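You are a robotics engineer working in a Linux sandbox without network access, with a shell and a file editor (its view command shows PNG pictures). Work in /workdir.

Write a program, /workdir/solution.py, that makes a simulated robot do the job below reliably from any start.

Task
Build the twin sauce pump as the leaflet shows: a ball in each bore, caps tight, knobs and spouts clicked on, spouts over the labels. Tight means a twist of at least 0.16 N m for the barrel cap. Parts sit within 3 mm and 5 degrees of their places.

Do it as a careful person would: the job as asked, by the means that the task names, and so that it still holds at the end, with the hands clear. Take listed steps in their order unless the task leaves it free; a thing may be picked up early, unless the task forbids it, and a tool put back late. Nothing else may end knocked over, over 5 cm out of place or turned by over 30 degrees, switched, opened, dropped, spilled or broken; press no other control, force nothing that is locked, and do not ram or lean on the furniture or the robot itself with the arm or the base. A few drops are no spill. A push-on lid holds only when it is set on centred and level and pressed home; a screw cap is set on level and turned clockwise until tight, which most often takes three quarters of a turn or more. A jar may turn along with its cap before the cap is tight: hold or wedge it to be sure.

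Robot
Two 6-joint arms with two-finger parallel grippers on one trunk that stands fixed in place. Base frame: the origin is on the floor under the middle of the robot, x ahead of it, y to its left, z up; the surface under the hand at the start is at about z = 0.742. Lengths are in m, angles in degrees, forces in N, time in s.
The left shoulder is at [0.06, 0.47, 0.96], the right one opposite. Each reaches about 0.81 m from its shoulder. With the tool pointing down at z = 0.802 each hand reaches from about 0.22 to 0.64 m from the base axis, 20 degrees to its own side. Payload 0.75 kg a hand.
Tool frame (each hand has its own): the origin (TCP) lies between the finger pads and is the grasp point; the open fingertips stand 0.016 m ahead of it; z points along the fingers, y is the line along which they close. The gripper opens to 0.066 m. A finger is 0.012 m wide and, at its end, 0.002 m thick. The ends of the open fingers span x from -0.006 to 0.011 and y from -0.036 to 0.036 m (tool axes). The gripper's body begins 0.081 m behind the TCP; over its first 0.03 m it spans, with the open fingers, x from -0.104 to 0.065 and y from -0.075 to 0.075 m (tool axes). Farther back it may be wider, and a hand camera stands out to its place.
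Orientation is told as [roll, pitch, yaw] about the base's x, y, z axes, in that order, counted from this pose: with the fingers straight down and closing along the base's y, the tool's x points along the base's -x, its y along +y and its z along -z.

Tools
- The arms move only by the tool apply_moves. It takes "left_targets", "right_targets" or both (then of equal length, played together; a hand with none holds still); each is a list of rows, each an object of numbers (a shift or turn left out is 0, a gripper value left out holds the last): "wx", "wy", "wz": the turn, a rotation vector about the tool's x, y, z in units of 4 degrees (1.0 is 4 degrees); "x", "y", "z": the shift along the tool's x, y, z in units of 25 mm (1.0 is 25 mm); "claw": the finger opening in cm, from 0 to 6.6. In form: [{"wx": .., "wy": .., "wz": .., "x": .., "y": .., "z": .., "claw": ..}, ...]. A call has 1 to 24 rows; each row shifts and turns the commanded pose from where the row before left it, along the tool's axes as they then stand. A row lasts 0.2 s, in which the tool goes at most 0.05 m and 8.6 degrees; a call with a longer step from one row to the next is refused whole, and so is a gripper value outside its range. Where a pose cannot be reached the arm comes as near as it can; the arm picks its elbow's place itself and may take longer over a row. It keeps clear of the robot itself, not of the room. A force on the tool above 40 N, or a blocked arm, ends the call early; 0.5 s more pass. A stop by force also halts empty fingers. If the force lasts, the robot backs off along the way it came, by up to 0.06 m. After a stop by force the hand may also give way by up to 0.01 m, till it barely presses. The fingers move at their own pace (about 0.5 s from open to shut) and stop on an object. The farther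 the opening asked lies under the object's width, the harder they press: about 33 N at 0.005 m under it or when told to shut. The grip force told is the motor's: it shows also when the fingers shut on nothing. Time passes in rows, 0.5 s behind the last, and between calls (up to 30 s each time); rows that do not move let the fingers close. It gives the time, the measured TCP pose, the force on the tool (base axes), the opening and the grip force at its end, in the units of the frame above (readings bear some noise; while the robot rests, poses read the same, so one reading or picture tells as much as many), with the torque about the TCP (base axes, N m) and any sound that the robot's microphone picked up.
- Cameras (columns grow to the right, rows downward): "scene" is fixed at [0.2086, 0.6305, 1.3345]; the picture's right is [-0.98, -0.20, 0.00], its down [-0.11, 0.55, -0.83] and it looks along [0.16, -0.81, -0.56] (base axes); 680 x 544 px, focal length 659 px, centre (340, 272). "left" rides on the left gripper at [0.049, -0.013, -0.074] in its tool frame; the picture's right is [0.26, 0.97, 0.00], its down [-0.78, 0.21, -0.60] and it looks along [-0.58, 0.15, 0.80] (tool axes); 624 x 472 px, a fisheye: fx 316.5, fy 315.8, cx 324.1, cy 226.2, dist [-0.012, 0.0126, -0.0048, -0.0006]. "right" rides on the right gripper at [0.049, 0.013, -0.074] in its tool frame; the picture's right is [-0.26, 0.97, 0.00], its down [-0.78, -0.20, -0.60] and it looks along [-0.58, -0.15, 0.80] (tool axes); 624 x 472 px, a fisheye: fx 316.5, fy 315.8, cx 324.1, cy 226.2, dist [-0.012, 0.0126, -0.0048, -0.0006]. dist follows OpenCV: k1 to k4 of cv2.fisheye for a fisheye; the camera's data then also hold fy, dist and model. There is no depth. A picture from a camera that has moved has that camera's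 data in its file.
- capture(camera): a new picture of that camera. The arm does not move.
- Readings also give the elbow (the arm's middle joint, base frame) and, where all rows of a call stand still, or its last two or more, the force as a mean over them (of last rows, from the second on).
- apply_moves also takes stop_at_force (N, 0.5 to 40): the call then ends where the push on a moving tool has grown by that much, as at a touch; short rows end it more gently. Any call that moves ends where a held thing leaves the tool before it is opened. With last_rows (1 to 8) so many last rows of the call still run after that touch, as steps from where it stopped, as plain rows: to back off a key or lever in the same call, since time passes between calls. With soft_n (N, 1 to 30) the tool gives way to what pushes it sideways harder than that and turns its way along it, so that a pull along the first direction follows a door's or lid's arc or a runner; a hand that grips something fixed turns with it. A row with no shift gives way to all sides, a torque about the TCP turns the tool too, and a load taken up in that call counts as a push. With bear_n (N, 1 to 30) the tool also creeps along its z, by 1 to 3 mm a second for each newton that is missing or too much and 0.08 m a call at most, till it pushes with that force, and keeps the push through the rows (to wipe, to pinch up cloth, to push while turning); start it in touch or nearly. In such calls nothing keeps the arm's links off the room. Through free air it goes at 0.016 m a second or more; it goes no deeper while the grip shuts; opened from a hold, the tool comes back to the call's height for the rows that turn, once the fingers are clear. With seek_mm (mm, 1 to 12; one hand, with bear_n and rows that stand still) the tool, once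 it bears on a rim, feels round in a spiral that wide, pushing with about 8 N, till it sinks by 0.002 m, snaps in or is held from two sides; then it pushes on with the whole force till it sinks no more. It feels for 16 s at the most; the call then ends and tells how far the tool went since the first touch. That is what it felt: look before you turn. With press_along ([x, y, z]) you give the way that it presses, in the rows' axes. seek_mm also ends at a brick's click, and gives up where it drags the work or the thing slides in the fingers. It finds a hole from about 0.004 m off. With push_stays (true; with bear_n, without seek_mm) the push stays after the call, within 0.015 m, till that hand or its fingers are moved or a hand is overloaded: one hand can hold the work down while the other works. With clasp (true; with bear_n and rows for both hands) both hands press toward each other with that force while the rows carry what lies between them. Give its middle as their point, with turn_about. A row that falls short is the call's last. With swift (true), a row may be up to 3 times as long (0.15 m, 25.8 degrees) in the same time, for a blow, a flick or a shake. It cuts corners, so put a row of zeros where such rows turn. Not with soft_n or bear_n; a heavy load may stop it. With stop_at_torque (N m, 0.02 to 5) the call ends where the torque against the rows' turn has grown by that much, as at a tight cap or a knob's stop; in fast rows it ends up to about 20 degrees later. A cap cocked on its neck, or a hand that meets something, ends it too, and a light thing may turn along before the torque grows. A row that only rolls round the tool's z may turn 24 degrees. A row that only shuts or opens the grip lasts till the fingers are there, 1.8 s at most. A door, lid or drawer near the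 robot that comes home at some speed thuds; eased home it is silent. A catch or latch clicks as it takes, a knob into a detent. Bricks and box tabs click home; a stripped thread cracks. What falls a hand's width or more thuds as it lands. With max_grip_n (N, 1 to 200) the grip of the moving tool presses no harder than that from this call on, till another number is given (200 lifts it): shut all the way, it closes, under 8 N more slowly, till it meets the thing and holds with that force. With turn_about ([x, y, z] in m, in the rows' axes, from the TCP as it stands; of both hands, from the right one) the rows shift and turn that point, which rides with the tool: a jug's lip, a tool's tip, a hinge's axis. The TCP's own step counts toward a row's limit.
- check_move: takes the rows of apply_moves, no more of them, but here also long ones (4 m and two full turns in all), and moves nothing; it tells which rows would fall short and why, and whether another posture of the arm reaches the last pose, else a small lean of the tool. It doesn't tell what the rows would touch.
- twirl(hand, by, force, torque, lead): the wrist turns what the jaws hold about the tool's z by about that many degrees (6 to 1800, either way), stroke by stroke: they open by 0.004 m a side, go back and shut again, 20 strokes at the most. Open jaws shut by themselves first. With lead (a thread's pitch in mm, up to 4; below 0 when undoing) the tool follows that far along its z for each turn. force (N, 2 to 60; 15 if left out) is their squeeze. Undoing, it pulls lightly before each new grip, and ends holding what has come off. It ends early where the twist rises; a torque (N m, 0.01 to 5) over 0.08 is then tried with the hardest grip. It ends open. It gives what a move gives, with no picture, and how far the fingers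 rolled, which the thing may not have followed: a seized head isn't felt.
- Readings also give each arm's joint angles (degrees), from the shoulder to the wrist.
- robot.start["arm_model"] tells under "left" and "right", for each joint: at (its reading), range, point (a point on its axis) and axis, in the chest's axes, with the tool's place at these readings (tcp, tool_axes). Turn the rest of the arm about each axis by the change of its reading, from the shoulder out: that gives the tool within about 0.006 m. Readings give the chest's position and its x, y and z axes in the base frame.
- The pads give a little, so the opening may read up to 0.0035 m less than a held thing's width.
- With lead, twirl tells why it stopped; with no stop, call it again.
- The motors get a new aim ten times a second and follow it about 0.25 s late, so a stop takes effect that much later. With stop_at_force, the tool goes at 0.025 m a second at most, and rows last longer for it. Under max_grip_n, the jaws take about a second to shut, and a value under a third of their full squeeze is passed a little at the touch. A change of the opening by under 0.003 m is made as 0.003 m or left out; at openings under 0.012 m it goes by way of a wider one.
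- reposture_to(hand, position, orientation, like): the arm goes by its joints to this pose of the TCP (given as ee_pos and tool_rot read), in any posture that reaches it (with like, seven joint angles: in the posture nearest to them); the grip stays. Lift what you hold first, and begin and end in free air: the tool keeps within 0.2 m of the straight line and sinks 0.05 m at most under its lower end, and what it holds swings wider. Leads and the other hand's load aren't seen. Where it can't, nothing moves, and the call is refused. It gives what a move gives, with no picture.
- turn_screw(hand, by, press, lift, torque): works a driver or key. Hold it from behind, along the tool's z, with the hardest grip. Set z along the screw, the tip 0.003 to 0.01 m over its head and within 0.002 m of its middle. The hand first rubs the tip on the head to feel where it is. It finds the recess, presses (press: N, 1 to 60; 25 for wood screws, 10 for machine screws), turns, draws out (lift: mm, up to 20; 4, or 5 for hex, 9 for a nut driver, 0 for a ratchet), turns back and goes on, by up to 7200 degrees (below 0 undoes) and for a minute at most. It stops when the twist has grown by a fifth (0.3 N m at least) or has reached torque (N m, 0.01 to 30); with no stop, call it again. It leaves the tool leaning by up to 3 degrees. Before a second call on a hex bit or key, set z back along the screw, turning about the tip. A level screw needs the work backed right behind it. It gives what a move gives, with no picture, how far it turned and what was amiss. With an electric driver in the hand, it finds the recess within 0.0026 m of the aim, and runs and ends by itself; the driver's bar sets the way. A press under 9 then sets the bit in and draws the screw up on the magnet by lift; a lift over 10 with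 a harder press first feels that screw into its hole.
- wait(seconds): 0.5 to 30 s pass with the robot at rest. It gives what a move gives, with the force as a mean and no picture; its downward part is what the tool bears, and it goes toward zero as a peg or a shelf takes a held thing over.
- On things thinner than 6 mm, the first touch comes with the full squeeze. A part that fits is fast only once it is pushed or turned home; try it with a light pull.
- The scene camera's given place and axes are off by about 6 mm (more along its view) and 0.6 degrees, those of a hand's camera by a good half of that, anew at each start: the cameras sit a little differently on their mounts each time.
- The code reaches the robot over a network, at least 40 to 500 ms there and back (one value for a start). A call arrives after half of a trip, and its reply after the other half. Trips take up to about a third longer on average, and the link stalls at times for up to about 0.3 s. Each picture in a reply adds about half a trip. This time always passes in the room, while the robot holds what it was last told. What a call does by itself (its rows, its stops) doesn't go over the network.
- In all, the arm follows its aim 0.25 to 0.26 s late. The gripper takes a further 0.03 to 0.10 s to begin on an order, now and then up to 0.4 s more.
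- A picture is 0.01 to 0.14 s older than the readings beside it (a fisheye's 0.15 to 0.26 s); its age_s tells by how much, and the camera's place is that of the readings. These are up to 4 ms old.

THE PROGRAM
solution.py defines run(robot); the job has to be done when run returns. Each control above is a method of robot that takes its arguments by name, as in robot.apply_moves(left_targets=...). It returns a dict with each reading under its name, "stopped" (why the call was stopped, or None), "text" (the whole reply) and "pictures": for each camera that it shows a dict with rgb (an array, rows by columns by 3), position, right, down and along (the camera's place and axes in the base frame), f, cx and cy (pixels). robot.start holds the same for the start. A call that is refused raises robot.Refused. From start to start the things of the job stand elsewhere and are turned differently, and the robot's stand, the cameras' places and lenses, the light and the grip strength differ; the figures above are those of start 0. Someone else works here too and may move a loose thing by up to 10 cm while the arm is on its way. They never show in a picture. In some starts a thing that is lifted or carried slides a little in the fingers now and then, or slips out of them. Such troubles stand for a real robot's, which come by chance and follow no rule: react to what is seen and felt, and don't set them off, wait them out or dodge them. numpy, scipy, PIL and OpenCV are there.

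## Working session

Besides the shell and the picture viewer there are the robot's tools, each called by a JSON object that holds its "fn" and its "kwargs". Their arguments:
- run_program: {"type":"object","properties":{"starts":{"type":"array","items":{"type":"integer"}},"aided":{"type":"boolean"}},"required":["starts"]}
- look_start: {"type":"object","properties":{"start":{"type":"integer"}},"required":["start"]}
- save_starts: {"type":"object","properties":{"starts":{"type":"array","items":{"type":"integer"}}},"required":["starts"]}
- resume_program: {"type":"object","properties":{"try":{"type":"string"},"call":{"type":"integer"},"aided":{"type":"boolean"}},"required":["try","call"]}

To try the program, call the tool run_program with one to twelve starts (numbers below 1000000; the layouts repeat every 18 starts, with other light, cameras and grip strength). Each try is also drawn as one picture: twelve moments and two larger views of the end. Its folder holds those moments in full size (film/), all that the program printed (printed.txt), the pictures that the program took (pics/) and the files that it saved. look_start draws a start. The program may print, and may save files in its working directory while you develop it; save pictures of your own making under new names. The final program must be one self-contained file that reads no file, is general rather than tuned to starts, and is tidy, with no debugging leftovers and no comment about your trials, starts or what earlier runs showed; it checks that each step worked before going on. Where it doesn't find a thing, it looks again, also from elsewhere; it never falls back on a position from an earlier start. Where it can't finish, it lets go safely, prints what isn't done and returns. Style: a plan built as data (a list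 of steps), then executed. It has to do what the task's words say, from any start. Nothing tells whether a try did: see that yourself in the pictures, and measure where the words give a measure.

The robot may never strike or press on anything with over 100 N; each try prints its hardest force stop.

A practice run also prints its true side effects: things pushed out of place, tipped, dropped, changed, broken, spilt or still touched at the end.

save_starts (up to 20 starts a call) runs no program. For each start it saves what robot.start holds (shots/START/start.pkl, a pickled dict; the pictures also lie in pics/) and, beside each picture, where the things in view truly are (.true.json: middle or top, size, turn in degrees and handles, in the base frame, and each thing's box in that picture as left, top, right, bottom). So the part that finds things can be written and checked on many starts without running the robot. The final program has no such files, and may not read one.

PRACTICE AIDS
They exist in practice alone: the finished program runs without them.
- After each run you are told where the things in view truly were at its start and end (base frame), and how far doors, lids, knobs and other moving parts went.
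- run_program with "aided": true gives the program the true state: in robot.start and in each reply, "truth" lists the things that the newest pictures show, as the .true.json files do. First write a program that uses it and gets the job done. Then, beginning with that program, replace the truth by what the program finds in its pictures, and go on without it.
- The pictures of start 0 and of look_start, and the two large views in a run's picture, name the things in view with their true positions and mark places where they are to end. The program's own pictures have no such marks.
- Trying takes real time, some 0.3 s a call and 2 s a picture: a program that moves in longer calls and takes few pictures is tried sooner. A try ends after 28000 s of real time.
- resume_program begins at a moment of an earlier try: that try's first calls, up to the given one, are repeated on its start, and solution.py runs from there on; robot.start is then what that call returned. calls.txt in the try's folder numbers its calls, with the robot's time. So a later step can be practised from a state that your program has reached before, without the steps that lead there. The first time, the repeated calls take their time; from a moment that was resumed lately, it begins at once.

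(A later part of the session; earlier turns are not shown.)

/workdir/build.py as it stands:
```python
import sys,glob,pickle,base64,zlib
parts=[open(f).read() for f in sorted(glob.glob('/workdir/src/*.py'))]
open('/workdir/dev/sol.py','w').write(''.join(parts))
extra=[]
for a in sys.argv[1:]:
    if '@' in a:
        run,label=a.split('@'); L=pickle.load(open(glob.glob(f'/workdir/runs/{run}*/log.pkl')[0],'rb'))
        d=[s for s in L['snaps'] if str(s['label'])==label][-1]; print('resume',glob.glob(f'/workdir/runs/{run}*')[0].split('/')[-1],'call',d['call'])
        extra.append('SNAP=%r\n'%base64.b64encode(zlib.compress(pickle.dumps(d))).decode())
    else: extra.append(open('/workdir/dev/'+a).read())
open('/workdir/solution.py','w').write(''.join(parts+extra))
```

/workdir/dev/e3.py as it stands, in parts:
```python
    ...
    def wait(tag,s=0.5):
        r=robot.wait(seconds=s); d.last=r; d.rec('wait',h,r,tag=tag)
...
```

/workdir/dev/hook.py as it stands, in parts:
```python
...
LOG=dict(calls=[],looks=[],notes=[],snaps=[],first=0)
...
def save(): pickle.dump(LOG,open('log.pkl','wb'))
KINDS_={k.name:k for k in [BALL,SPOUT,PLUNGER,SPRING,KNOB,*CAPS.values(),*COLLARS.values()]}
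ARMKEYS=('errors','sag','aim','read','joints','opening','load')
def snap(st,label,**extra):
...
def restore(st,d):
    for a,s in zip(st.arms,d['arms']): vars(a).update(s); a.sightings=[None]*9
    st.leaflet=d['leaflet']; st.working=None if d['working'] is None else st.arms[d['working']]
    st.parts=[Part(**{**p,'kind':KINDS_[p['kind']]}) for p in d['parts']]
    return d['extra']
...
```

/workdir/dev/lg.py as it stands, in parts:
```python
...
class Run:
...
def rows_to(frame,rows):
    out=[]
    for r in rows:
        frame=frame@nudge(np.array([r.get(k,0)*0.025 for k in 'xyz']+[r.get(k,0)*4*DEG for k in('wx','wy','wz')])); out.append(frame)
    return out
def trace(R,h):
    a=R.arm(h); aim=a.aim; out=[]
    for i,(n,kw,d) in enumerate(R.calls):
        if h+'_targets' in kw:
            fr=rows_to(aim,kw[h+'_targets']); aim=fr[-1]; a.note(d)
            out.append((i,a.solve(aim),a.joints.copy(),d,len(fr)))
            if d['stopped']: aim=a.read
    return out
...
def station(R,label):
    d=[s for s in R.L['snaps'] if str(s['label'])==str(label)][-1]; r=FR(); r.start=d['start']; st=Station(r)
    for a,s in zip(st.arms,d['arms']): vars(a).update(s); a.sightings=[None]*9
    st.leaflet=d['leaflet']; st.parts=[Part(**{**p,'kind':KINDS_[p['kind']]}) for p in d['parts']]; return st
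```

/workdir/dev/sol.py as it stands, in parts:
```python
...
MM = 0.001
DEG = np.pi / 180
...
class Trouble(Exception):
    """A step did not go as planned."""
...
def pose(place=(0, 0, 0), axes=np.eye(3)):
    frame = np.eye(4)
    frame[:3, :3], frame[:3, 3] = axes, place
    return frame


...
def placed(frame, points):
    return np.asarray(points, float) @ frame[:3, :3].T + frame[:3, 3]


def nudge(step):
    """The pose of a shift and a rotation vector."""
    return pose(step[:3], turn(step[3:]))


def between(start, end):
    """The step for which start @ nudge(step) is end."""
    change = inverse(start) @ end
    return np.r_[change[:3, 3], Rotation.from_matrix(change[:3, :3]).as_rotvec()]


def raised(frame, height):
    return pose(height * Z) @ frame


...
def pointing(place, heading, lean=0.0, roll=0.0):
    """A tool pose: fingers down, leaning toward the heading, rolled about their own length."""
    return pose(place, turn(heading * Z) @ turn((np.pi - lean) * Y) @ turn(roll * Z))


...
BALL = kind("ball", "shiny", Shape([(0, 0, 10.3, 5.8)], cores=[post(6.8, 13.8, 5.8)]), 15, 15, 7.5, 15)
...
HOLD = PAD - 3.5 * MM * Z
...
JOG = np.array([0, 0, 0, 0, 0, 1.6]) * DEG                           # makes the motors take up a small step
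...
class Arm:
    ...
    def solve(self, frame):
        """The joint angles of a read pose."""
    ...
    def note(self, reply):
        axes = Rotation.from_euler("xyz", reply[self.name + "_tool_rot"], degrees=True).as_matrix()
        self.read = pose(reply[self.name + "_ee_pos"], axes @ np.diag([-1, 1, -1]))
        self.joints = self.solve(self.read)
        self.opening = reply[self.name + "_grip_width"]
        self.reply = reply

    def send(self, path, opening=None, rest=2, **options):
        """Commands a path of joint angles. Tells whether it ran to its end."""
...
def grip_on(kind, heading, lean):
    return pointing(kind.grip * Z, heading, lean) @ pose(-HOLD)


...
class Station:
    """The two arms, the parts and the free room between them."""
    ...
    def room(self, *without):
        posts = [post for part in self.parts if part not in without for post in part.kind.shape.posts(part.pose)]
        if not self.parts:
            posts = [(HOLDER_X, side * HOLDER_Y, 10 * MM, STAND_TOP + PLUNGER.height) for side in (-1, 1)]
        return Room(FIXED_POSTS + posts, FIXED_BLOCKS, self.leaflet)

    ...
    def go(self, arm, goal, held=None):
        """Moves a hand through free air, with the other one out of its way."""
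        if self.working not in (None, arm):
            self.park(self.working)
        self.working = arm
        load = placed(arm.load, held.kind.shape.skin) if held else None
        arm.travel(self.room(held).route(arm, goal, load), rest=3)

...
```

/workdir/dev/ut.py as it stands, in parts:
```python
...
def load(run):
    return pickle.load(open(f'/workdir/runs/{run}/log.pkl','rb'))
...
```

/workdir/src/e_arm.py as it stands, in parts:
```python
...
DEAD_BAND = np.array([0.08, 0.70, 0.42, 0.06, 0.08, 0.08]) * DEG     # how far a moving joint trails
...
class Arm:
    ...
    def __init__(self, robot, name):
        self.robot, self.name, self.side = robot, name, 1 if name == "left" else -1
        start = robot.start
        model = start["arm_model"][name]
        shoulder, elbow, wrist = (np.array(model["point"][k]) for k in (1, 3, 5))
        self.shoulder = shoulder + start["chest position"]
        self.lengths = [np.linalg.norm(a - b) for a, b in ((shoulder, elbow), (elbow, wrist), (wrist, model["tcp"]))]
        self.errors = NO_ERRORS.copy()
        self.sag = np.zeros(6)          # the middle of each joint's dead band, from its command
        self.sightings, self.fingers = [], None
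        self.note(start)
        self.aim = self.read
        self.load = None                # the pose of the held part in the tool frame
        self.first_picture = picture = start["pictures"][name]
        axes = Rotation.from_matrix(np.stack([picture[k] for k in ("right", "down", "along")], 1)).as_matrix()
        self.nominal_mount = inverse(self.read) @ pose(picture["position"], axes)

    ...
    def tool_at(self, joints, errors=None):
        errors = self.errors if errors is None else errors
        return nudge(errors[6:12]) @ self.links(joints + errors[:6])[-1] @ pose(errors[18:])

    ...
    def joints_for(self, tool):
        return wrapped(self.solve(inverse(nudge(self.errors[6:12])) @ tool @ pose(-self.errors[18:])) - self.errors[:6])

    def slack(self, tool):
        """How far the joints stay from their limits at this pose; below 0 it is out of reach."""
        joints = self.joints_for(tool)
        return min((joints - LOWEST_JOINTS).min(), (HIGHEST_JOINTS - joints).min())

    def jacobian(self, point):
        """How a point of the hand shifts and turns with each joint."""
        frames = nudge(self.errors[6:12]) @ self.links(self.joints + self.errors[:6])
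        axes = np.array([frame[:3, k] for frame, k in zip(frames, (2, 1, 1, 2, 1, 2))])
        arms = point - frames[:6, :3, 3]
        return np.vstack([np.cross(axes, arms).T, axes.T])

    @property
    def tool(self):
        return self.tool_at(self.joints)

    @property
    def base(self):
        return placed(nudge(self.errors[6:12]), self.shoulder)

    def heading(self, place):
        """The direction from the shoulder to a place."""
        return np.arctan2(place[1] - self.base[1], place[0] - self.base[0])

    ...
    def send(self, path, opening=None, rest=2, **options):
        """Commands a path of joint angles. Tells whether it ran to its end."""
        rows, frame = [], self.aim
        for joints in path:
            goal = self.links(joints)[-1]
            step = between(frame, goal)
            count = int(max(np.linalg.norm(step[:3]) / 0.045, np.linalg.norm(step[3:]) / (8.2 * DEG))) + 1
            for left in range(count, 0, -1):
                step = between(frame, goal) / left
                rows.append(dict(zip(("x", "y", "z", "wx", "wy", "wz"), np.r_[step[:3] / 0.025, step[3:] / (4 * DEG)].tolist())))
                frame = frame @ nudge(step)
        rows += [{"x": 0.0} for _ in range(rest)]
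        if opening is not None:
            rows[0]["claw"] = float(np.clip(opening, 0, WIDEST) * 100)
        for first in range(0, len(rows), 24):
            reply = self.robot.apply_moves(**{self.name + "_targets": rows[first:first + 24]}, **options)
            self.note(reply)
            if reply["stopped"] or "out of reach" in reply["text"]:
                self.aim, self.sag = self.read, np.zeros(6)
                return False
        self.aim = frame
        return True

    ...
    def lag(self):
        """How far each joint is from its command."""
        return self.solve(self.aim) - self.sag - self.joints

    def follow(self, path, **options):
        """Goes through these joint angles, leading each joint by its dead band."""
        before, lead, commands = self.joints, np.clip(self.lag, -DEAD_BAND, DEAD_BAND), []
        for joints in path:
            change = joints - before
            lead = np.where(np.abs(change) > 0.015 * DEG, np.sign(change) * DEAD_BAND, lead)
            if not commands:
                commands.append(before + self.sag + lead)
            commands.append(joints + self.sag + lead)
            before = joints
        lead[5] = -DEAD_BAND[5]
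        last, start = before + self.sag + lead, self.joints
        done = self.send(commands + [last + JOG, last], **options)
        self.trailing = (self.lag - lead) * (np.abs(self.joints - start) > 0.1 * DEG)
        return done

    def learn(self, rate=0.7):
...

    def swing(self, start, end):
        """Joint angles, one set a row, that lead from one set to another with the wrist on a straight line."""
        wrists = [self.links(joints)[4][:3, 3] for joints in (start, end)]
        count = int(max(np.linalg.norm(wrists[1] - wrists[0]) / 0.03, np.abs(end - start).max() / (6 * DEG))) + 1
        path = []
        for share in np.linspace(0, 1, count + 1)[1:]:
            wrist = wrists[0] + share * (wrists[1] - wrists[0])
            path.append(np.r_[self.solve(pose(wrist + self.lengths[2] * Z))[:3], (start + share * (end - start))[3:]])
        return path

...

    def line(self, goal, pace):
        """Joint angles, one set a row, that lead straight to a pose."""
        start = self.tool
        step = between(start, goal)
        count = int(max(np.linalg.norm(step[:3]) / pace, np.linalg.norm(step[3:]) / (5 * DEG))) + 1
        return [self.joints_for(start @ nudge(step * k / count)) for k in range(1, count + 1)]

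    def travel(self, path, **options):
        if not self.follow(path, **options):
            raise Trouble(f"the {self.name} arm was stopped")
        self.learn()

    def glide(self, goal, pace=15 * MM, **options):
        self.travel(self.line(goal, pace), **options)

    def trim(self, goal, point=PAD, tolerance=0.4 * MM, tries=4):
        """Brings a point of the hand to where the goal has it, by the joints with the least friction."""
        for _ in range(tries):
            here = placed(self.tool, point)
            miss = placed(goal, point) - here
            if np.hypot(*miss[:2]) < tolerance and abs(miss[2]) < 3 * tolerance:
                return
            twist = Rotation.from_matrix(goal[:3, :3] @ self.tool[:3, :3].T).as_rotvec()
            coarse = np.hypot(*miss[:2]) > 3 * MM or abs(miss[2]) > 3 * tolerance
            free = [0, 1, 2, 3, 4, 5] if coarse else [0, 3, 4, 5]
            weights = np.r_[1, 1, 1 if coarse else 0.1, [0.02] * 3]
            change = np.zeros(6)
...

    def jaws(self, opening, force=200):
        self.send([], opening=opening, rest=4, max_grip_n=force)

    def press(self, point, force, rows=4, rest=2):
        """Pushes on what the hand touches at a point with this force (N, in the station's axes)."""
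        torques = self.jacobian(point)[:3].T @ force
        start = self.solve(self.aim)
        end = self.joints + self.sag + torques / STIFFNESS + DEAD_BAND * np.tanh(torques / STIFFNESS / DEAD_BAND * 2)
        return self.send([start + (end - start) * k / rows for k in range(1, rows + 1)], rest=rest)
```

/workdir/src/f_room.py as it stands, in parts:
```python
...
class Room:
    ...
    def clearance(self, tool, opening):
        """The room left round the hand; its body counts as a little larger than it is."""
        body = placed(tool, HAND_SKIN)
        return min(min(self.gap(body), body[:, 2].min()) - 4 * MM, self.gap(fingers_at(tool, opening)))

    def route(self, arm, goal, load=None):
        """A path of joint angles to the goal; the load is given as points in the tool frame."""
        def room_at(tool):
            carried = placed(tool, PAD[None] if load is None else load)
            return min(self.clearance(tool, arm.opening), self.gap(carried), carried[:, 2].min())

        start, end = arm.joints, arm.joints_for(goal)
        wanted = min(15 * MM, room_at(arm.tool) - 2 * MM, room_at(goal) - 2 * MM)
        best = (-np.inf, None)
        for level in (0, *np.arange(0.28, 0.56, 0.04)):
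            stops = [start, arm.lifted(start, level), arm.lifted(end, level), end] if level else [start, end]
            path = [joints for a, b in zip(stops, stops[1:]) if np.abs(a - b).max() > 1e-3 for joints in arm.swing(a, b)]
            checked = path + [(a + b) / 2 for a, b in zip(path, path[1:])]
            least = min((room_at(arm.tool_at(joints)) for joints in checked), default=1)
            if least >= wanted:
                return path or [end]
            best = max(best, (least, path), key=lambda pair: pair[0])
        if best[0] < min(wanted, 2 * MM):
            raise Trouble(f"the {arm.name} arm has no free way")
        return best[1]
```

```bash
cd /workdir/dev; python3 - <<'E'
from lg import *
R=Run('012_start0'); R0=Run('010_start0'); st=station(R0,'ready'); a=st.arms[0]
for i,(n,kw,d) in enumerate(R.calls[:14]):
    if n=='apply_moves': a.note(d); print(i,d['time_s'],d['left_ee_pos'],d['left_tool_rot'],d['left_joint angles'],a.joints/DEG)
a=st.arms[1]
for i,(n,kw,d) in enumerate(R.calls[8:14]):
    if n=='apply_moves': a.note(d); print(i,d['time_s'],d['right_ee_pos'],d['right_tool_rot'],d['right_joint angles'],a.joints/DEG)
R=Run('009_start0'); T=trace(R,'left'); 
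for j in range(6):
    k=3+28*j; print(j,np.array([t[2][j]-T[2][2][j] for t in T[k:k+28]])/DEG)
print('others',np.std([t[2] for t in T[3:31]],0)/DEG)
E
```

```text
0 135.8 [0.2643, 0.4213, 1.022] [-1.4, -0.6, 0.6] [12.3, -28.6, 0.0, 124.4, 1.2, 83.4, 12.7] [-12.24 -17.47 113.18  -1.24  83.4  -12.7 ]
1 140.7 [0.2643, 0.4213, 1.022] [-1.4, -0.6, 0.6] [12.3, -28.6, 0.0, 124.4, 1.2, 83.4, 12.7] [-12.24 -17.47 113.18  -1.24  83.4  -12.7 ]
3 143.3 [0.2643, 0.4213, 1.022] [-1.4, -0.6, 0.6] [12.3, -28.6, 0.0, 124.4, 1.2, 83.4, 12.7] [-12.24 -17.47 113.18  -1.24  83.4  -12.7 ]
4 145.0 [0.2643, 0.4213, 1.022] [-1.4, -0.6, 0.6] [12.3, -28.6, 0.0, 124.4, 1.2, 83.4, 12.7] [-12.24 -17.47 113.18  -1.24  83.4  -12.7 ]
5 146.6 [0.2643, 0.4213, 1.022] [-1.4, -0.6, 0.6] [12.3, -28.6, 0.0, 124.4, 1.2, 83.4, 12.7] [-12.24 -17.47 113.18  -1.24  83.4  -12.7 ]
6 148.2 [0.2643, 0.4213, 1.022] [-1.4, -0.6, 0.6] [12.3, -28.7, 0.0, 124.4, 1.2, 83.4, 12.7] [-12.24 -17.47 113.18  -1.24  83.4  -12.7 ]
7 149.9 [0.2643, 0.4213, 1.022] [-1.4, -0.6, 0.6] [12.3, -28.7, 0.0, 124.4, 1.2, 83.4, 12.7] [-12.24 -17.47 113.18  -1.24  83.4  -12.7 ]
8 152.4 [0.2643, 0.4213, 1.022] [-1.4, -0.6, 0.6] [12.3, -28.7, 0.0, 124.4, 1.2, 83.4, 12.7] [-12.24 -17.47 113.18  -1.24  83.4  -12.7 ]
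9 154.0 [0.2643, 0.4213, 1.022] [-1.4, -0.6, 0.6] [12.3, -28.7, 0.0, 124.4, 1.2, 83.4, 12.7] [-12.24 -17.47 113.18  -1.24  83.4  -12.7 ]
10 155.6 [0.2643, 0.4213, 1.0221] [-1.4, -0.6, 0.6] [12.3, -28.7, 0.0, 124.4, 1.2, 83.4, 12.7] [-12.24 -17.47 113.16  -1.24  83.42 -12.7 ]
11 157.3 [0.2643, 0.4213, 1.0221] [-1.4, -0.6, 0.6] [12.3, -28.7, 0.0, 124.4, 1.2, 83.4, 12.7] [-12.24 -17.47 113.16  -1.24  83.42 -12.7 ]
12 158.9 [0.2643, 0.4213, 1.0221] [-1.4, -0.6, 0.6] [12.3, -28.7, 0.0, 124.4, 1.2, 83.4, 12.7] [-12.24 -17.47 113.16  -1.24  83.42 -12.7 ]
13 161.1 [0.2643, 0.4213, 1.0221] [-1.4, -0.6, 0.6] [12.3, -28.7, 0.0, 124.4, 1.2, 83.4, 12.7] [-12.24 -17.47 113.16  -1.24  83.42 -12.7 ]
0 152.4 [0.3473, -0.0287, 0.763] [-2.2, -9.1, 51.1] [58.2, 44.2, 0.0, 81.2, -4.6, 46.1, 10.2] [58.2  55.33 70.07 -4.6  45.93 10.22]
1 154.0 [0.3459, -0.0296, 0.7618] [-2.0, -8.6, 50.4] [58.2, 44.3, 0.0, 81.2, -4.3, 46.4, 10.6] [58.21 55.47 69.99 -4.35 46.37 10.74]
2 155.6 [0.346, -0.0296, 0.7616] [-2.1, -8.7, 50.5] [58.3, 44.3, 0.0, 81.2, -4.5, 46.3, 10.7] [58.24 55.46 70.08 -4.5  46.21 10.79]
3 157.3 [0.3459, -0.0276, 0.7615] [-1.8, -9.2, 50.7] [58.3, 44.3, 0.0, 81.2, -4.2, 45.7, 10.4] [58.27 55.46 70.15 -4.19 45.57 10.42]
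4 158.9 [0.3464, -0.0285, 0.761] [-2.0, -8.9, 51.0] [58.3, 44.3, 0.0, 81.3, -4.4, 45.9, 10.3] [58.21 55.59 69.97 -4.31 45.94 10.14]
5 161.1 [0.3455, -0.0293, 0.7607] [-2.1, -8.7, 50.9] [58.3, 44.3, 0.0, 81.3, -4.4, 46.1, 10.3] [58.29 55.55 70.1  -4.44 46.07 10.4 ]
0 [ 0.14  0.2   0.28  0.33  0.4   0.57  0.65  0.66  0.65  0.66  0.49  0.36  0.36  0.24  0.15  0.   -0.06 -0.1  -0.28 -0.35 -0.44 -0.44 -0.39 -0.4  -0.3  -0.24 -0.19  0.05]
1 [ 0.23  0.51  0.74  1.03  1.39  1.65  1.96  2.01  2.01  1.97  1.99  1.9   1.72  1.3   1.02  0.74  0.58  0.18 -0.24 -0.41 -0.71 -0.8  -0.85 -0.84 -0.78 -0.73 -0.42 -0.05]
2 [ 0.17  0.08  0.2   0.38  0.54  0.67  0.76  0.8   0.89  0.83  0.63  0.6   0.43  0.35  0.16  0.06 -0.3  -0.29 -0.55 -0.87 -1.04 -0.97 -1.04 -1.01 -0.78 -0.67 -0.44 -0.08]
3 [ 0.03  0.29  0.52  0.62  0.93  1.13  1.23  1.32  1.05  0.98  0.63  0.35  0.26  0.13 -0.23 -0.38 -0.5  -0.77 -0.83 -1.1  -1.29 -1.24 -0.99 -0.81 -0.62 -0.28 -0.01 -0.07]
4 [-0.11 -0.03  0.02 -0.04  0.05  0.43  0.59  0.17  0.3   0.46 -0.18 -0.14 -0.61 -0.38 -0.76 -0.76 -0.91 -1.2  -1.44 -1.43 -1.7  -1.68 -1.5  -1.39 -1.13 -0.98 -1.03 -0.66]
5 [ 0.67  0.94  1.01  1.93  1.68  1.98  2.26  1.75  1.78  1.42  1.28  0.96  0.76  0.57  0.18  0.29 -0.33 -0.08 -0.09 -0.76 -0.81 -0.83 -0.56 -0.07 -0.17  0.23  0.44  0.62]
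others [0.37 0.06 0.06 0.07 0.09 0.15]
```

```bash
cd /workdir && cat > dev/x5.py <<'E'

def work(robot):
    st=Station(robot); ex=restore(st,robot.snap); arm=st.arms[1]
    goal=pose(np.array([-107,63,50])*MM)@grip_on(BALL,50*DEG,10*DEG); st.go(arm,goal)
    def series(name,f,n=8):
        out=[]
        for _ in range(n): f(); out.append(between(arm.aim,arm.read)/np.r_[[MM]*3,[DEG]*3])
        out=np.array(out); note(name,out); print(name,'mean',out.mean(0),'sd',out.std(0),'step',np.diff(out,axis=0).std(0))
    q=arm.solve(arm.aim)
    series('wait',lambda:arm.note(robot.wait(seconds=0.5)),4)
    series('zero1',lambda:arm.send([],rest=1))
    series('zero6',lambda:arm.send([],rest=6))
    series('jog1',lambda:arm.send([q+JOG,q],rest=1))
    series('jog4',lambda:arm.send([q+JOG,q],rest=4))
    series('jog0',lambda:arm.send([q+JOG,q],rest=0))
    series('bigjog',lambda:arm.send([q+3*JOG,q],rest=1))
    series('claw',lambda:arm.send([],opening=0.03,rest=2),4)
    series('grip',lambda:arm.send([],opening=0.03,rest=2,max_grip_n=200),4)
    series('jog1',lambda:arm.send([q+JOG,q],rest=1))
    series('force',lambda:arm.send([q+JOG,q],rest=1,stop_at_force=30))
    series('wait',lambda:arm.note(robot.wait(seconds=0.5)),4)
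    # probe the robot's body
    for h,hd in(('right',60),):
        for x in(0.12,0.16,0.2,0.24,0.28):
            row=[]
            for y in(-0.3,-0.15,0.0):
                for z in np.arange(1.05,0.70,-0.02):
                    g=pointing([x,y,z],np.arctan2(y+0.47,x-0.06)); s=between(arm.aim,g)
                    up=between(arm.aim,pointing([0.3,y,1.05],np.arctan2(y+0.47,x-0.06))); f1=arm.aim@nudge(up); f2=pointing([x,y,1.05],np.arctan2(y+0.47,x-0.06))
                    break
                R=lambda s:dict(zip(("x","y","z","wx","wy","wz"),np.r_[s[:3]/0.025,s[3:]/(4*DEG)].tolist()))
                r=robot.check_move(right_targets=[R(up),R(between(f1,f2))]+[R(np.array([0,0,0.02,0,0,0]))]*16)
                note('probe',x,y,r['text'])
    print(r['text'][:700])
E
python3 build.py hook.py x5.py 010_start0@ready
```

```text
resume 010_start0 call 65
```

{"fn": "resume_program", "kwargs": {"try": "010_start0", "call": 65, "aided": true}}

```text
start 0: the program ran to its end; ended at 242 s after 96 calls; force stops 0; side effects: none; picture: runs/013_start0/film.png
truly, at the start (base frame, m): valve ball middle [0.321, 0.178, 0.749], turned -19.0 degrees; valve ball middle [0.617, -0.178, 0.749], turned 89.0 degrees; plunger middle [0.57, 0.155, 0.815], turned 90.0 degrees; return spring middle [0.398, 0.113, 0.76], turned 58.0 degrees; portion collar middle [0.298, -0.031, 0.748], turned 19.0 degrees; valve ball middle [0.508, 0.088, 0.749], turned 154.0 degrees; valve ball middle [0.343, -0.026, 0.749], turned 22.0 degrees; plunger middle [0.57, -0.335, 0.815], turned 90.0 degrees; return spring middle [0.609, -0.267, 0.76], turned 130.0 degrees; portion collar middle [0.47, -0.239, 0.748], turned 120.0 degrees; barrel cap middle [0.561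, -0.053, 0.75], turned 80.0 degrees; plunger knob middle [0.338, -0.14, 0.754], turned -64.0 degrees; spout middle [0.339, 0.094, 0.754], turned -85.0 degrees; barrel cap middle [0.415, -0.348, 0.75], turned -5.0 degrees; plunger knob middle [0.348, -0.232, 0.754], turned 13.0 degrees; spout middle [0.293, -0.215, 0.754], turned 5.0 degrees
truly, at the end (base frame, m): valve ball middle [0.321, 0.178, 0.749], turned -19.0 degrees; valve ball middle [0.617, -0.178, 0.749], turned 89.0 degrees; plunger middle [0.57, 0.155, 0.815], turned 90.0 degrees; return spring middle [0.398, 0.113, 0.76], turned 58.0 degrees; portion collar middle [0.298, -0.031, 0.748], turned 19.0 degrees; valve ball middle [0.508, 0.088, 0.749], turned 154.0 degrees; valve ball middle [0.343, -0.026, 0.749], turned 22.0 degrees; plunger middle [0.57, -0.335, 0.815], turned 90.0 degrees; return spring middle [0.609, -0.267, 0.76], turned 130.0 degrees; portion collar middle [0.47, -0.239, 0.748], turned 120.0 degrees; barrel cap middle [0.561, -0.053, 0.75], turned 80.0 degrees; plunger knob middle [0.338, -0.14, 0.754], turned -64.0 degrees; spout middle [0.339, 0.094, 0.754], turned -85.0 degrees; twin pump body middle [0.45, -0.09, 0.785], turned -90.0 degrees; twin sauce pump leaflet middle [0.739, -0.09, 0.875], turned -90.0 degrees
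wait mean [ 0.11  0.72 -0.35  0.19  0.18  0.11] sd [0.07 0.02 0.08 0.04 0.   0.  ] step [0.05 0.03 0.05 0.05 0.   0.  ]
zero1 mean [-0.11  0.75 -0.09  0.11  0.08  0.11] sd [0.06 0.03 0.11 0.   0.   0.  ] step [0.05 0.04 0.05 0.   0.   0.  ]
zero6 mean [-0.21  0.79  0.55  0.12  0.09  0.15] sd [0.03 0.02 0.19 0.01 0.   0.05] step [0.03 0.02 0.04 0.01 0.   0.03]
jog1 mean [0.24 0.4  0.64 0.18 0.23 0.04] sd [0.34 0.35 0.1  0.08 0.11 0.16] step [0.47 0.51 0.11 0.12 0.14 0.13]
jog4 mean [0.3  0.29 0.39 0.23 0.35 0.1 ] sd [0.21 0.25 0.05 0.06 0.07 0.1 ] step [0.15 0.21 0.06 0.07 0.04 0.14]
jog0 mean [-0.54  0.7   0.54  0.14  0.15  0.15] sd [0.23 0.27 0.12 0.08 0.07 0.16] step [0.35 0.38 0.15 0.12 0.1  0.29]
bigjog mean [0.08 0.79 0.65 0.08 0.32 0.08] sd [0.22 0.16 0.08 0.04 0.07 0.08] step [0.35 0.21 0.05 0.07 0.1  0.1 ]
claw mean [0.25 0.74 0.66 0.01 0.28 0.1 ] sd [0.06 0.04 0.04 0.   0.   0.  ] step [0.04 0.03 0.04 0.   0.   0.  ]
grip mean [0.38 0.66 0.72 0.01 0.28 0.1 ] sd [0.04 0.03 0.01 0.   0.   0.  ] step [0.04 0.03 0.   0.   0.   0.  ]
jog1 mean [0.11 0.42 0.94 0.09 0.17 0.02] sd [0.23 0.1  0.13 0.05 0.09 0.13] step [0.37 0.18 0.13 0.09 0.16 0.17]
force mean [0.04 0.17 0.78 0.16 0.28 0.  ] sd [0.29 0.27 0.12 0.06 0.1  0.1 ] step [0.38 0.27 0.12 0.06 0.13 0.12]
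wait mean [-0.18 -0.13  1.04  0.21  0.18  0.11] sd [0.11 0.02 0.05 0.   0.   0.  ] step [0.07 0.01 0.04 0.   0.   0.  ]
every row is in reach
```

```bash
cd /workdir && python3 - <<'E'
p='src/e_arm.py'; s=open(p).read()
s=s.replace('''        self.sag = np.zeros(6)          # the middle of each joint's dead band, from its command
''','')
s=s.replace('''        self.aim = self.read
        self.load''','''        self.aim = self.read            # the pose that the motors were last told
        self.wish = self.joints         # the joint angles that were meant by it
        self.bias, self.lead = np.zeros(6), np.zeros(6)     # what is added to them against sag and friction
        self.load''')
s=s.replace('''                self.aim, self.sag = self.read, np.zeros(6)
''','''                self.aim, self.wish, self.bias, self.lead = self.read, self.joints, np.zeros(6), np.zeros(6)
''')
a=s.index('    @property\n    def lag('); b=s.index('    def swing(')
s=s[:a]+'''    def follow(self, path, **options):
        """Goes through these joint angles, leading each joint by its dead band."""
        commands = []
        for joints in path:
            self.lead = np.clip(self.lead + 6 * (joints - self.wish), -DEAD_BAND, DEAD_BAND)
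            self.wish = joints
            commands.append(joints + self.bias + self.lead)
        if not self.send(commands + [commands[-1] + JOG, commands[-1]], **options):
            raise Trouble(f"the {self.name} arm was stopped")

    def travel(self, path, **options):
        """A move through free air: what the joints fall short by is made up for in the next one."""
        self.follow(path, **options)
        self.bias = self.bias + 0.7 * (self.wish - self.joints)

'''+s[b:]
a=s.index('    def line('); b=s.index('    def jaws(')
s=s[:a]+'''    def line(self, goal, pace):
        """Joint angles, one set a row, that lead straight to a pose."""
        start = self.tool_at(self.wish)
        step = between(start, goal)
        count = int(max(np.linalg.norm(step[:3]) / pace, np.linalg.norm(step[3:]) / (5 * DEG))) + 1
        return [self.joints_for(start @ nudge(step * k / count)) for k in range(1, count + 1)]

    def descend(self, goal, point):
        """Comes down to a pose in free air, and brings a point of the hand closely to its place there."""
        path = self.line(goal, 3 * MM)
        self.travel(path[:(len(path) + 1) // 2], rest=1)
        self.follow(self.line(goal, 3 * MM), rest=1)
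        self.trim(point)

    def trim(self, point, tolerance=0.55 * MM):
        """Takes out what a point of the hand is off sideways, by the joints with little friction."""
        free, weights = [0, 3, 4, 5], np.r_[1, 1, 0, [0.02] * 3]
        for _ in range(4):
            goal, here = self.tool_at(self.wish), placed(self.tool, point)
            miss = np.r_[placed(goal, point) - here, Rotation.from_matrix(goal[:3, :3] @ self.tool[:3, :3].T).as_rotvec()]
            if np.hypot(*miss[:2]) < tolerance:
                return
            self.bias[free] += 0.75 * np.linalg.lstsq(self.jacobian(here)[:, free] * weights[:, None], miss * weights, rcond=None)[0]
            self.follow([self.wish], rest=1)

'''+s[b:]
s=s.replace("end = self.joints + self.sag + torques","end = self.joints + self.bias + torques")
open(p,'w').write(s)
p='dev/hook.py'; s=open(p).read()
s=s.replace("('errors','sag','aim'","('errors','bias','lead','wish','aim'").replace("vars(a).update(s); a.sightings=[None]*9","a.wish=s['joints']; vars(a).update(s); a.sightings=[None]*9")
open(p,'w').write(s)
p='src/f_room.py'; s=open(p).read()
s=s.replace("start, end = arm.joints, arm.joints_for(goal)","start, end = arm.wish, arm.joints_for(goal)")
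open(p,'w').write(s)
E
cat > dev/x5.py <<'E'

def work(robot):
    st=Station(robot); ex=restore(st,robot.snap); rng=np.random.default_rng(0); out=[]
    for arm in st.arms:
        n=0
        while n<14:
            p=np.array([rng.uniform(-0.1,0.12),rng.uniform(-0.05,0.2)*arm.side,rng.uniform(0.04,0.2)]); goal=pose(p)@grip_on(BALL,arm.heading(p)+rng.uniform(-1,1),rng.choice([0,0,10,18,26,33])*DEG)
            if min(arm.slack(goal),arm.slack(raised(goal,0.03)))<0 or st.room().clearance(raised(goal,-0.02),0.066)<0.01: continue
            n+=1; e=lambda:(placed(arm.tool,HOLD)-placed(arm.tool_at(arm.wish),HOLD))/MM
            st.go(arm,raised(goal,20*MM)); r=[e()]; k=len(LOG['calls'])
            path=arm.line(goal,3*MM); arm.travel(path[:4],rest=1); r.append(e()); arm.follow(arm.line(goal,3*MM),rest=1); r.append(e()); arm.trim(HOLD); r.append(e()); k=len(LOG['calls'])-k-2
            arm.follow(arm.line(raised(goal,-6*MM),2*MM),rest=1); r.append(e()); arm.follow(arm.line(raised(goal,-18*MM),3*MM),rest=1); r.append(e())
            out.append([np.hypot(*x[:2]) for x in r]+[x[2] for x in r]+[k,arm.joints[2]/DEG]); arm.follow(arm.line(raised(goal,0.02),8*MM))
    out=np.array(out); note('out',out); print('rms',np.sqrt((out**2).mean(0))); print('max',np.abs(out).max(0)); print('mean',out.mean(0)); print(out[np.argsort(-out[:,4])[:5]])
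E
python3 build.py hook.py x5.py 010_start0@ready; cd dev; python3 - <<'E'
from lg import *
R=Run('013_start0')
import re
for n,a,k in R.notes:
    if a[0]=='probe':
        m=re.findall(r'row (\d+): ([^;]*);',a[3]); print(a[1],a[2],[(round(1.05-0.02*(int(r)-2),2),w[:30]) for r,w in m[:1]] or a[3][:200])
E
```

```text
resume 010_start0 call 65
0.12 -0.3 [(0.83, "the arm would meet the robot's")]
0.12 -0.15 [(0.83, "the arm would meet the robot's")]
0.12 0.0 [(0.83, "the arm would meet the robot's")]
0.16 -0.3 [(0.83, "the arm would meet the robot's")]
0.16 -0.15 [(0.83, "the arm would meet the robot's")]
0.16 0.0 [(0.83, "the arm would meet the robot's")]
0.2 -0.3 [(0.81, "the arm would meet the robot's")]
0.2 -0.15 [(0.81, "the arm would meet the robot's")]
0.2 0.0 [(0.81, "the arm would meet the robot's")]
0.24 -0.3 every row is in reach
0.24 -0.15 [(0.75, "the arm would meet the robot's")]
0.24 0.0 [(0.75, "the arm would meet the robot's")]
0.28 -0.3 every row is in reach
0.28 -0.15 every row is in reach
0.28 0.0 every row is in reach
```

{"fn": "resume_program", "kwargs": {"try": "010_start0", "call": 65, "aided": true}}

```text
start 0: the program ran to its end; ended at 616 s after 224 calls; force stops 0; side effects: none; picture: runs/014_start0/film.png
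truly, at the start (base frame, m): valve ball middle [0.321, 0.178, 0.749], turned -19.0 degrees; valve ball middle [0.617, -0.178, 0.749], turned 89.0 degrees; plunger middle [0.57, 0.155, 0.815], turned 90.0 degrees; return spring middle [0.398, 0.113, 0.76], turned 58.0 degrees; portion collar middle [0.298, -0.031, 0.748], turned 19.0 degrees; valve ball middle [0.508, 0.088, 0.749], turned 154.0 degrees; valve ball middle [0.343, -0.026, 0.749], turned 22.0 degrees; plunger middle [0.57, -0.335, 0.815], turned 90.0 degrees; return spring middle [0.609, -0.267, 0.76], turned 130.0 degrees; portion collar middle [0.47, -0.239, 0.748], turned 120.0 degrees; barrel cap middle [0.561, -0.053, 0.75], turned 80.0 degrees; plunger knob middle [0.338, -0.14, 0.754], turned -64.0 degrees; spout middle [0.339, 0.094, 0.754], turned -85.0 degrees; barrel cap middle [0.415, -0.348, 0.75], turned -5.0 degrees; plunger knob middle [0.348, -0.232, 0.754], turned 13.0 degrees; spout middle [0.293, -0.215, 0.754], turned 5.0 degrees
truly, at the end (base frame, m): valve ball middle [0.321, 0.178, 0.749], turned -19.0 degrees; valve ball middle [0.617, -0.178, 0.749], turned 89.0 degrees; plunger middle [0.57, 0.155, 0.815], turned 90.0 degrees; return spring middle [0.398, 0.113, 0.76], turned 58.0 degrees; portion collar middle [0.298, -0.031, 0.748], turned 19.0 degrees; valve ball middle [0.508, 0.088, 0.749], turned 154.0 degrees; valve ball middle [0.343, -0.026, 0.749], turned 22.0 degrees; plunger middle [0.57, -0.335, 0.815], turned 90.0 degrees; return spring middle [0.609, -0.267, 0.76], turned 130.0 degrees; portion collar middle [0.47, -0.239, 0.748], turned 120.0 degrees; barrel cap middle [0.561, -0.053, 0.75], turned 80.0 degrees; plunger knob middle [0.338, -0.14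, 0.754], turned -64.0 degrees; spout middle [0.339, 0.094, 0.754], turned -85.0 degrees; barrel cap middle [0.415, -0.348, 0.75], turned -5.0 degrees; plunger knob middle [0.348, -0.232, 0.754], turned 13.0 degrees; spout middle [0.293, -0.215, 0.754], turned 5.0 degrees
rms [ 2.95  1.86  1.24  0.42  0.86  1.15  2.74  2.81  1.79  2.15  1.08  1.04  2.2  77.45]
max [  8.05   2.86   2.58   0.93   1.95   2.19   5.08   9.8    7.19   6.46   2.95   2.19   4.   124.74]
mean [ 2.57  1.68  1.13  0.39  0.77  1.    0.94 -1.63 -0.55 -1.45 -0.3  -0.04  1.82 73.31]
[[  2.49   2.42   1.14   0.93   1.95   2.19   3.77  -0.3    0.21   0.11   1.     0.54   4.   111.69]
 [  1.42   0.84   0.85   0.3    1.55   1.39  -2.39  -0.85  -0.48  -2.17  -0.98   0.2    3.    95.37]
 [  2.51   1.45   0.35   0.35   1.3    1.11   5.08  -2.29   0.69   0.69  -1.89  -0.8    0.    56.77]
 [  1.57   1.39   1.31   0.56   1.29   1.29  -1.43  -0.98  -0.69  -2.48   0.34   1.78   4.    83.4 ]
 [  3.68   2.77   0.72   0.28   1.12   0.72   2.49  -2.69   1.38   0.39  -1.43   1.77   2.    43.12]]
```

```bash
cd /workdir/dev; python3 - <<'E'
from lg import *
R=Run('014_start0'); R0=Run('010_start0'); st=station(R0,'ready')
D=[]
for a in st.arms:
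    aim=a.aim; prev=a.solve(aim)
    for i,(n,kw,d) in enumerate(R.calls):
        if a.name+'_targets' in kw:
            fr=rows_to(aim,kw[a.name+'_targets']); aim=fr[-1]; q0=a.joints.copy(); a.note(d); c=a.solve(aim)
            D.append(np.r_[i,len(fr),(c-prev)/DEG,(a.joints-q0)/DEG,(c-a.joints)/DEG,a.joints/DEG,(a.read[:3,3]-aim[:3,3])/MM,d['time_s']]); prev=c
D=np.array(D); np.save('D14.npy',D)
for r in D[8:42]: print('%3d %2d'%(r[0],r[1]),'dcmd',r[2:7],'lag',r[14:20],'e',r[26:29].round(1),'el%.0f'%r[22])
E
```

```text
  8  7 dcmd [-0.26  1.97  1.25 -0.1  -1.9 ] lag [-0.26  0.41 -0.35  0.13  0.17 -0.24] e [0.9 2.2 2. ] el68
  9  6 dcmd [-0.13  0.46  0.81 -0.14 -1.25] lag [-0.19  0.57 -0.4   0.55  0.26 -0.98] e [-0.2  0.8  3.5] el69
 10  4 dcmd [ 0.02 -0.   -0.    0.34 -0.02] lag [-0.11  0.42 -0.33  0.22  0.22 -0.51] e [-0.1  0.9  2.3] el69
 11  6 dcmd [-0.01  0.32  0.67 -0.16 -0.97] lag [-0.13  0.39 -0.06  0.37 -0.08 -0.68] e [-0.   0.4  3.4] el70
 12  7 dcmd [-0.01  0.69  1.27 -0.33 -1.92] lag [-0.13  0.19  0.07  0.24 -0.07 -0.25] e [0.6 0.3 2.4] el71
 13  9 dcmd [ 0.04 -3.33 -5.23  1.08  6.37] lag [-0.15 -1.12 -0.4   0.26 -0.02 -0.2 ] e [ -0.4   1.3 -13.4] el66
 14 10 dcmd [ -9.46  17.48 -10.81   5.2    1.58] lag [ 0.11  0.21 -0.03 -0.02 -0.24  0.18] e [-1.3 -0.1  1.7] el55
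 15  7 dcmd [ 0.31  0.65  2.45 -0.63 -2.14] lag [ 0.07  0.21  0.36  0.18 -0.26 -0.49] e [-0.2 -1.8  4.1] el57
 16  6 dcmd [ 0.07  0.59  0.49  0.02 -1.2 ] lag [-0.01  0.21  0.06  0.3  -0.19 -0.63] e [-0.5 -0.5  2.3] el58
 17  4 dcmd [-0.04  0.    0.    0.1  -0.33] lag [-0.06  0.07  0.13  0.17 -0.08 -0.39] e [ 0.4 -0.4  1.4] el58
 18  4 dcmd [-0.04 -0.    0.   -0.08  0.02] lag [-0.1   0.06  0.1   0.25 -0.07 -0.74] e [ 0.6 -0.1  1.2] el58
 19  6 dcmd [-0.    0.46  0.37 -0.06 -0.82] lag [-0.08  0.29  0.29  0.13 -0.26  0.05] e [ 1.1 -0.7  4.5] el58
 20  7 dcmd [-0.    0.96  0.66 -0.12 -1.61] lag [-0.05  0.01  0.39 -0.03 -0.44 -0.04] e [ 0.8 -0.1  1.9] el58
 21  9 dcmd [ 0.04 -4.22 -3.32  0.49  5.43] lag [-0.03 -1.41  0.01  0.26 -0.25 -0.14] e [ -2.1   1.7 -14.7] el55
 22 11 dcmd [  9.1  -18.45  32.22  -7.52 -27.64] lag [-0.04 -1.3   0.36  0.34 -0.21 -0.6 ] e [ -0.   -0.4 -10. ] el87
 23  7 dcmd [-0.12  2.41  0.72 -0.67 -1.53] lag [-0.17  0.24  0.34  0.54 -0.29 -0.49] e [ 1.5 -0.6  4. ] el88
 24  6 dcmd [-0.13  0.93  0.48 -0.49 -1.3 ] lag [-0.11  0.41  0.18  0.62 -0.12 -0.8 ] e [ 1.1 -0.9  4.9] el89
 25  6 dcmd [-0.01  0.62  0.33 -0.51 -0.92] lag [-0.1   0.44 -0.1   0.43  0.18 -0.57] e [ 0.9 -0.1  3.9] el89
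 26  7 dcmd [-0.01  1.28  0.58 -1.13 -1.8 ] lag [-0.15  0.23  0.35  1.11 -0.29 -0.95] e [ 1.3 -1.5  4.1] el89
 27  9 dcmd [ 0.04 -5.25 -3.    3.22  5.99] lag [-0.06 -1.15 -0.33  0.57 -0.01 -0.59] e [ -2.2   1.5 -12.7] el87
 28 16 dcmd [ -3.3   19.46 -21.13  32.02  13.93] lag [-0.15  0.39 -0.31  0.46 -0.02 -0.43] e [-0.5  1.3  1.7] el66
 29  7 dcmd [ 0.08  1.2   1.39  0.48 -1.49] lag [-0.04  0.29  0.03  0.47 -0.15 -0.41] e [-0.2 -0.4  2.6] el67
 30  6 dcmd [ 0.1   0.81 -0.05  0.43 -0.98] lag [0.06 0.28 0.04 0.31 0.11 0.04] e [-0.1 -1.8  3. ] el67
 31  4 dcmd [ 0.11 -0.    0.   -0.07  0.04] lag [ 0.13  0.22  0.19  0.53 -0.21 -0.58] e [-0.9 -2.2  2.7] el67
 32  4 dcmd [ 0.08  0.   -0.    0.1  -0.07] lag [ 0.14  0.25  0.02  0.46  0.06 -0.54] e [-1.1 -2.3  2.4] el67
 33  4 dcmd [ 0.03  0.   -0.    0.04 -0.01] lag [ 0.21  0.17 -0.12  0.24  0.02 -0.12] e [-1.9 -1.7  0.9] el67
 34  4 dcmd [ 0.06 -0.    0.   -0.06 -0.26] lag [ 0.24  0.22 -0.23  0.16  0.09 -0.14] e [-2.2 -1.8  0.9] el67
 35  6 dcmd [-0.    0.6   0.15  0.32 -0.71] lag [ 0.13  0.23  0.04  0.45 -0.19 -0.34] e [-1.4 -1.6  2. ] el67
 36  7 dcmd [-0.    1.25  0.23  0.67 -1.38] lag [ 0.14  0.31  0.21  0.46  0.08 -0.23] e [-0.1 -3.3  4.1] el67
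 37  9 dcmd [ 0.04 -5.16 -1.91 -2.13  4.7 ] lag [ 0.15 -1.17 -0.49  0.25  0.1  -0.18] e [ -4.8   1.6 -15. ] el66
 38 11 dcmd [-18.54   1.73  -8.93  13.95  15.83] lag [ 0.02  0.27 -0.33  0.17  0.17 -0.35] e [-1.   0.3  0.6] el57
 39  7 dcmd [-0.13  0.79  1.88  0.35 -1.17] lag [-0.06  0.36 -0.   -0.11 -0.06  0.01] e [1.  0.2 3.8] el58
 40  6 dcmd [-0.09  0.71  0.25  0.18 -0.93] lag [-0.01  0.18  0.19  0.18 -0.32 -0.46] e [ 0.1 -0.   2.6] el59
 41  4 dcmd [ 0.   -0.    0.    0.14 -0.16] lag [-0.02  0.1  -0.08 -0.07  0.18 -0.21] e [ 0.3 -0.3  0.8] el59
```

```bash
cd /workdir && cat > dev/x5.py <<'E'

def work(robot):
    st=Station(robot); ex=restore(st,robot.snap); arm=st.arms[1]
    for goal in (pose(np.array([-107,-63,60])*MM)@grip_on(BALL,50*DEG,0*DEG),pose(np.array([25,0,150])*MM)@grip_on(BALL,50*DEG,18*DEG)):
        st.go(arm,raised(goal,0.03)); Q=lambda z:arm.joints_for(raised(goal,z*MM))
        for name,pace,jog,rest,kw in(('nojog',3,0,1,{}),('jog',3,1,1,{}),('jog+rest',3,1,5,{}),('slow',1.2,1,1,{}),('fast',7,2,1,{})):
            out=[]
            for rep in range(5):
                r=[]
                for zs in ([15,30]+list(np.linspace(30,0,int(30/max(pace,2))+1)[1:]),np.linspace(0,-7,int(7/pace)+1)[1:]):
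                    path=[Q(z) for z in zs]; path+=[path[-1]+JOG*jog,path[-1]] if jog else []
                    arm.send(path,rest=rest,**kw); r+=list(between(arm.aim,arm.read)/np.r_[[MM]*3,[DEG]*3])
                out.append(r)
            out=np.array(out); note(name,out); print('%-8s'%name,'mean',out.mean(0)[[0,1,2,6,7,8]],'sd',out.std(0,ddof=1))
        arm.wish=Q(-7)
E
python3 build.py hook.py x5.py 010_start0@ready
```

```text
resume 010_start0 call 65
```

{"fn": "resume_program", "kwargs": {"try": "010_start0", "call": 65, "aided": true}}

```text
start 0: the program ran to its end; ended at 414 s after 102 calls; force stops 0; side effects: none; picture: runs/015_start0/film.png
truly, at the start (base frame, m): valve ball middle [0.321, 0.178, 0.749], turned -19.0 degrees; valve ball middle [0.617, -0.178, 0.749], turned 89.0 degrees; plunger middle [0.57, 0.155, 0.815], turned 90.0 degrees; return spring middle [0.398, 0.113, 0.76], turned 58.0 degrees; portion collar middle [0.298, -0.031, 0.748], turned 19.0 degrees; valve ball middle [0.508, 0.088, 0.749], turned 154.0 degrees; valve ball middle [0.343, -0.026, 0.749], turned 22.0 degrees; plunger middle [0.57, -0.335, 0.815], turned 90.0 degrees; return spring middle [0.609, -0.267, 0.76], turned 130.0 degrees; portion collar middle [0.47, -0.239, 0.748], turned 120.0 degrees; barrel cap middle [0.561, -0.053, 0.75], turned 80.0 degrees; plunger knob middle [0.338, -0.14, 0.754], turned -64.0 degrees; spout middle [0.339, 0.094, 0.754], turned -85.0 degrees; barrel cap middle [0.415, -0.348, 0.75], turned -5.0 degrees; plunger knob middle [0.348, -0.232, 0.754], turned 13.0 degrees; spout middle [0.293, -0.215, 0.754], turned 5.0 degrees
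truly, at the end (base frame, m): valve ball middle [0.321, 0.178, 0.749], turned -19.0 degrees; valve ball middle [0.617, -0.178, 0.749], turned 89.0 degrees; plunger middle [0.57, 0.155, 0.815], turned 90.0 degrees; return spring middle [0.398, 0.113, 0.76], turned 58.0 degrees; portion collar middle [0.298, -0.031, 0.748], turned 19.0 degrees; valve ball middle [0.508, 0.088, 0.749], turned 154.0 degrees; valve ball middle [0.343, -0.026, 0.749], turned 22.0 degrees; plunger middle [0.57, -0.335, 0.815], turned 90.0 degrees; return spring middle [0.609, -0.267, 0.76], turned 130.0 degrees; portion collar middle [0.47, -0.239, 0.748], turned 120.0 degrees; barrel cap middle [0.561, -0.053, 0.75], turned 80.0 degrees; plunger knob middle [0.338, -0.14, 0.754], turned -64.0 degrees; spout middle [0.339, 0.094, 0.754], turned -85.0 degrees; twin pump body middle [0.45, -0.09, 0.785], turned -90.0 degrees; twin sauce pump leaflet middle [0.739, -0.09, 0.875], turned -90.0 degrees; juice beaker middle [0.575, -0.458, 0.778], turned 90.0 degrees
nojog    mean [-4.53  0.56 -5.96 -4.53  0.73 -5.68] sd [0.52 0.25 0.78 0.   0.   0.07 0.56 0.23 0.66 0.05 0.08 0.05]
jog      mean [-5.61  2.9  -4.22 -5.1   2.43 -3.98] sd [0.5  0.62 0.81 0.18 0.05 0.15 0.55 0.8  0.98 0.13 0.29 0.17]
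jog+rest mean [-6.4   4.03 -3.14 -6.04  4.05 -2.81] sd [0.69 0.64 0.93 0.08 0.12 0.11 0.95 0.49 0.89 0.09 0.15 0.15]
slow     mean [-5.27  2.38 -3.22 -4.24  2.37 -2.7 ] sd [1.17 1.69 0.25 0.19 0.06 0.22 1.67 1.36 0.63 0.11 0.18 0.14]
fast     mean [-3.67  0.14 -2.89 -3.43  0.66 -2.49] sd [0.45 0.64 0.55 0.13 0.21 0.19 0.54 0.36 0.33 0.13 0.08 0.1 ]
nojog    mean [-4.42 -0.06 -0.31 -4.78 -0.06 -1.52] sd [0.8  0.39 0.99 0.19 0.16 0.05 0.82 0.24 0.44 0.18 0.05 0.07]
jog      mean [-5.1  -0.97  3.34 -6.37 -0.8   0.5 ] sd [0.72 0.99 0.68 0.07 0.05 0.18 0.41 1.13 0.87 0.17 0.04 0.17]
jog+rest mean [-7.58 -2.46  3.11 -8.46 -2.42  0.66] sd [1.46 0.49 1.17 0.11 0.05 0.23 0.83 0.5  0.73 0.11 0.08 0.13]
slow     mean [-6.16 -3.16  2.57 -7.17 -2.72  0.06] sd [1.32 0.54 2.06 0.19 0.19 0.12 0.91 0.94 1.23 0.09 0.06 0.16]
fast     mean [-4.39 -1.34  2.85 -5.28 -1.45 -0.3 ] sd [0.6  0.38 0.42 0.11 0.09 0.11 0.22 0.26 0.32 0.07 0.06 0.16]
```

```bash
cd /workdir/dev; python3 - <<'E'
from lg import *
R=Run('015_start0')
for n,a,k in R.notes[:5]:
    print(a[0],'x',a[1][:,[0,6]].ravel().round(1),'y',a[1][:,[1,7]].ravel().round(1))
R=Run('013_start0')
for n,a,k in R.notes[3:7]: print(a[0],'x',a[1][:,0].round(1),'y',a[1][:,1].round(1),'wy',a[1][:,4])
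D=np.load('D14.npy'); 
for r in (D[:112],D[112:]): print(r[::4,14].round(2))
R=Run('007_start0')
for h in('left','right'):
    T=trace(R,h); print(h,np.array([(t[1]-t[2])[0] for t in T[::5]])/DEG)
E
```

```text
nojog x [-3.9 -4.5 -4.1 -3.6 -5.  -5.  -4.9 -5.1 -4.9 -4.5] y [0.2 0.6 0.6 0.7 0.5 0.6 0.6 0.6 0.9 1.1]
jog x [-4.9 -5.  -5.3 -5.2 -5.7 -4.9 -6.2 -4.5 -5.9 -6. ] y [2.2 1.2 3.2 2.3 2.3 2.4 3.3 3.2 3.5 3.1]
jog+rest x [-5.6 -4.9 -5.8 -5.6 -7.1 -6.3 -6.4 -6.  -7.  -7.5] y [3.4 3.6 3.8 4.  3.9 3.8 4.  4.1 5.1 4.8]
slow x [-6.8 -6.5 -6.1 -5.3 -5.  -4.  -4.4 -2.3 -4.  -3. ] y [4.8 4.4 2.9 2.7 2.6 2.2 1.3 1.8 0.3 0.7]
fast x [-3.2 -2.9 -3.4 -3.  -3.9 -3.7 -4.3 -3.4 -3.5 -4.2] y [ 0.   0.5  0.   0.9 -0.6  0.3  1.2  0.4  0.1  1.1]
jog1 x [-0.1  0.5 -0.   0.3  0.2  0.1 -0.   1. ] y [ 1.  -0.  -0.   0.6  0.4  0.3  0.2  0.8] wy [0.09 0.29 0.19 0.28 0.18 0.18 0.18 0.48]
jog4 x [0.8 0.4 0.4 0.3 0.2 0.1 0.1 0.2] y [ 0.6  0.6  0.4  0.5  0.1 -0.1 -0.1  0.3] wy [0.48 0.39 0.38 0.38 0.28 0.29 0.28 0.29]
jog0 x [-0.3 -0.6 -0.9 -0.6 -0.2 -0.6 -0.8 -0.4] y [0.2 0.6 1.  0.6 1.  0.8 0.5 0.9] wy [0.19 0.1  0.07 0.09 0.28 0.18 0.09 0.18]
bigjog x [ 0.2  0.3 -0.3 -0.1  0.1  0.4 -0.1  0.1] y [0.8 1.  0.9 0.9 0.9 0.5 0.6 0.8] wy [0.38 0.38 0.28 0.28 0.38 0.38 0.19 0.28]
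[-0.01  0.06 -0.26 -0.13 -0.01 -0.05 -0.11 -0.15  0.14  0.14 -0.01  0.02  0.11  0.05  0.05  0.2   0.1  -0.03  0.1   0.25 -0.05  0.03  0.01  0.13  0.12  0.05  0.01  0.17]
[-0.01 -0.18 -0.13 -0.11 -0.08 -0.12 -0.23 -0.16 -0.2  -0.18 -0.18 -0.11 -0.12 -0.09  0.01  0.01 -0.17 -0.12 -0.01 -0.17 -0.14 -0.18 -0.11 -0.14 -0.26 -0.14 -0.16 -0.17]
left [ 0.08 -0.05 -0.13 -0.   -0.08 -0.22  0.06 -0.01  0.12  0.05 -0.02  0.05 -0.1   0.14 -0.21 -0.12 -0.17 -0.24 -0.15 -0.14 -0.18 -0.34 -0.22 -0.2   0.16 -0.21]
right [ 0.56 -0.01  0.18  0.02  0.03  0.15 -0.03  0.23 -0.16  0.05  0.11  0.21 -0.04  0.1   0.05 -0.    0.03  0.3   0.39  0.07  0.23]
```

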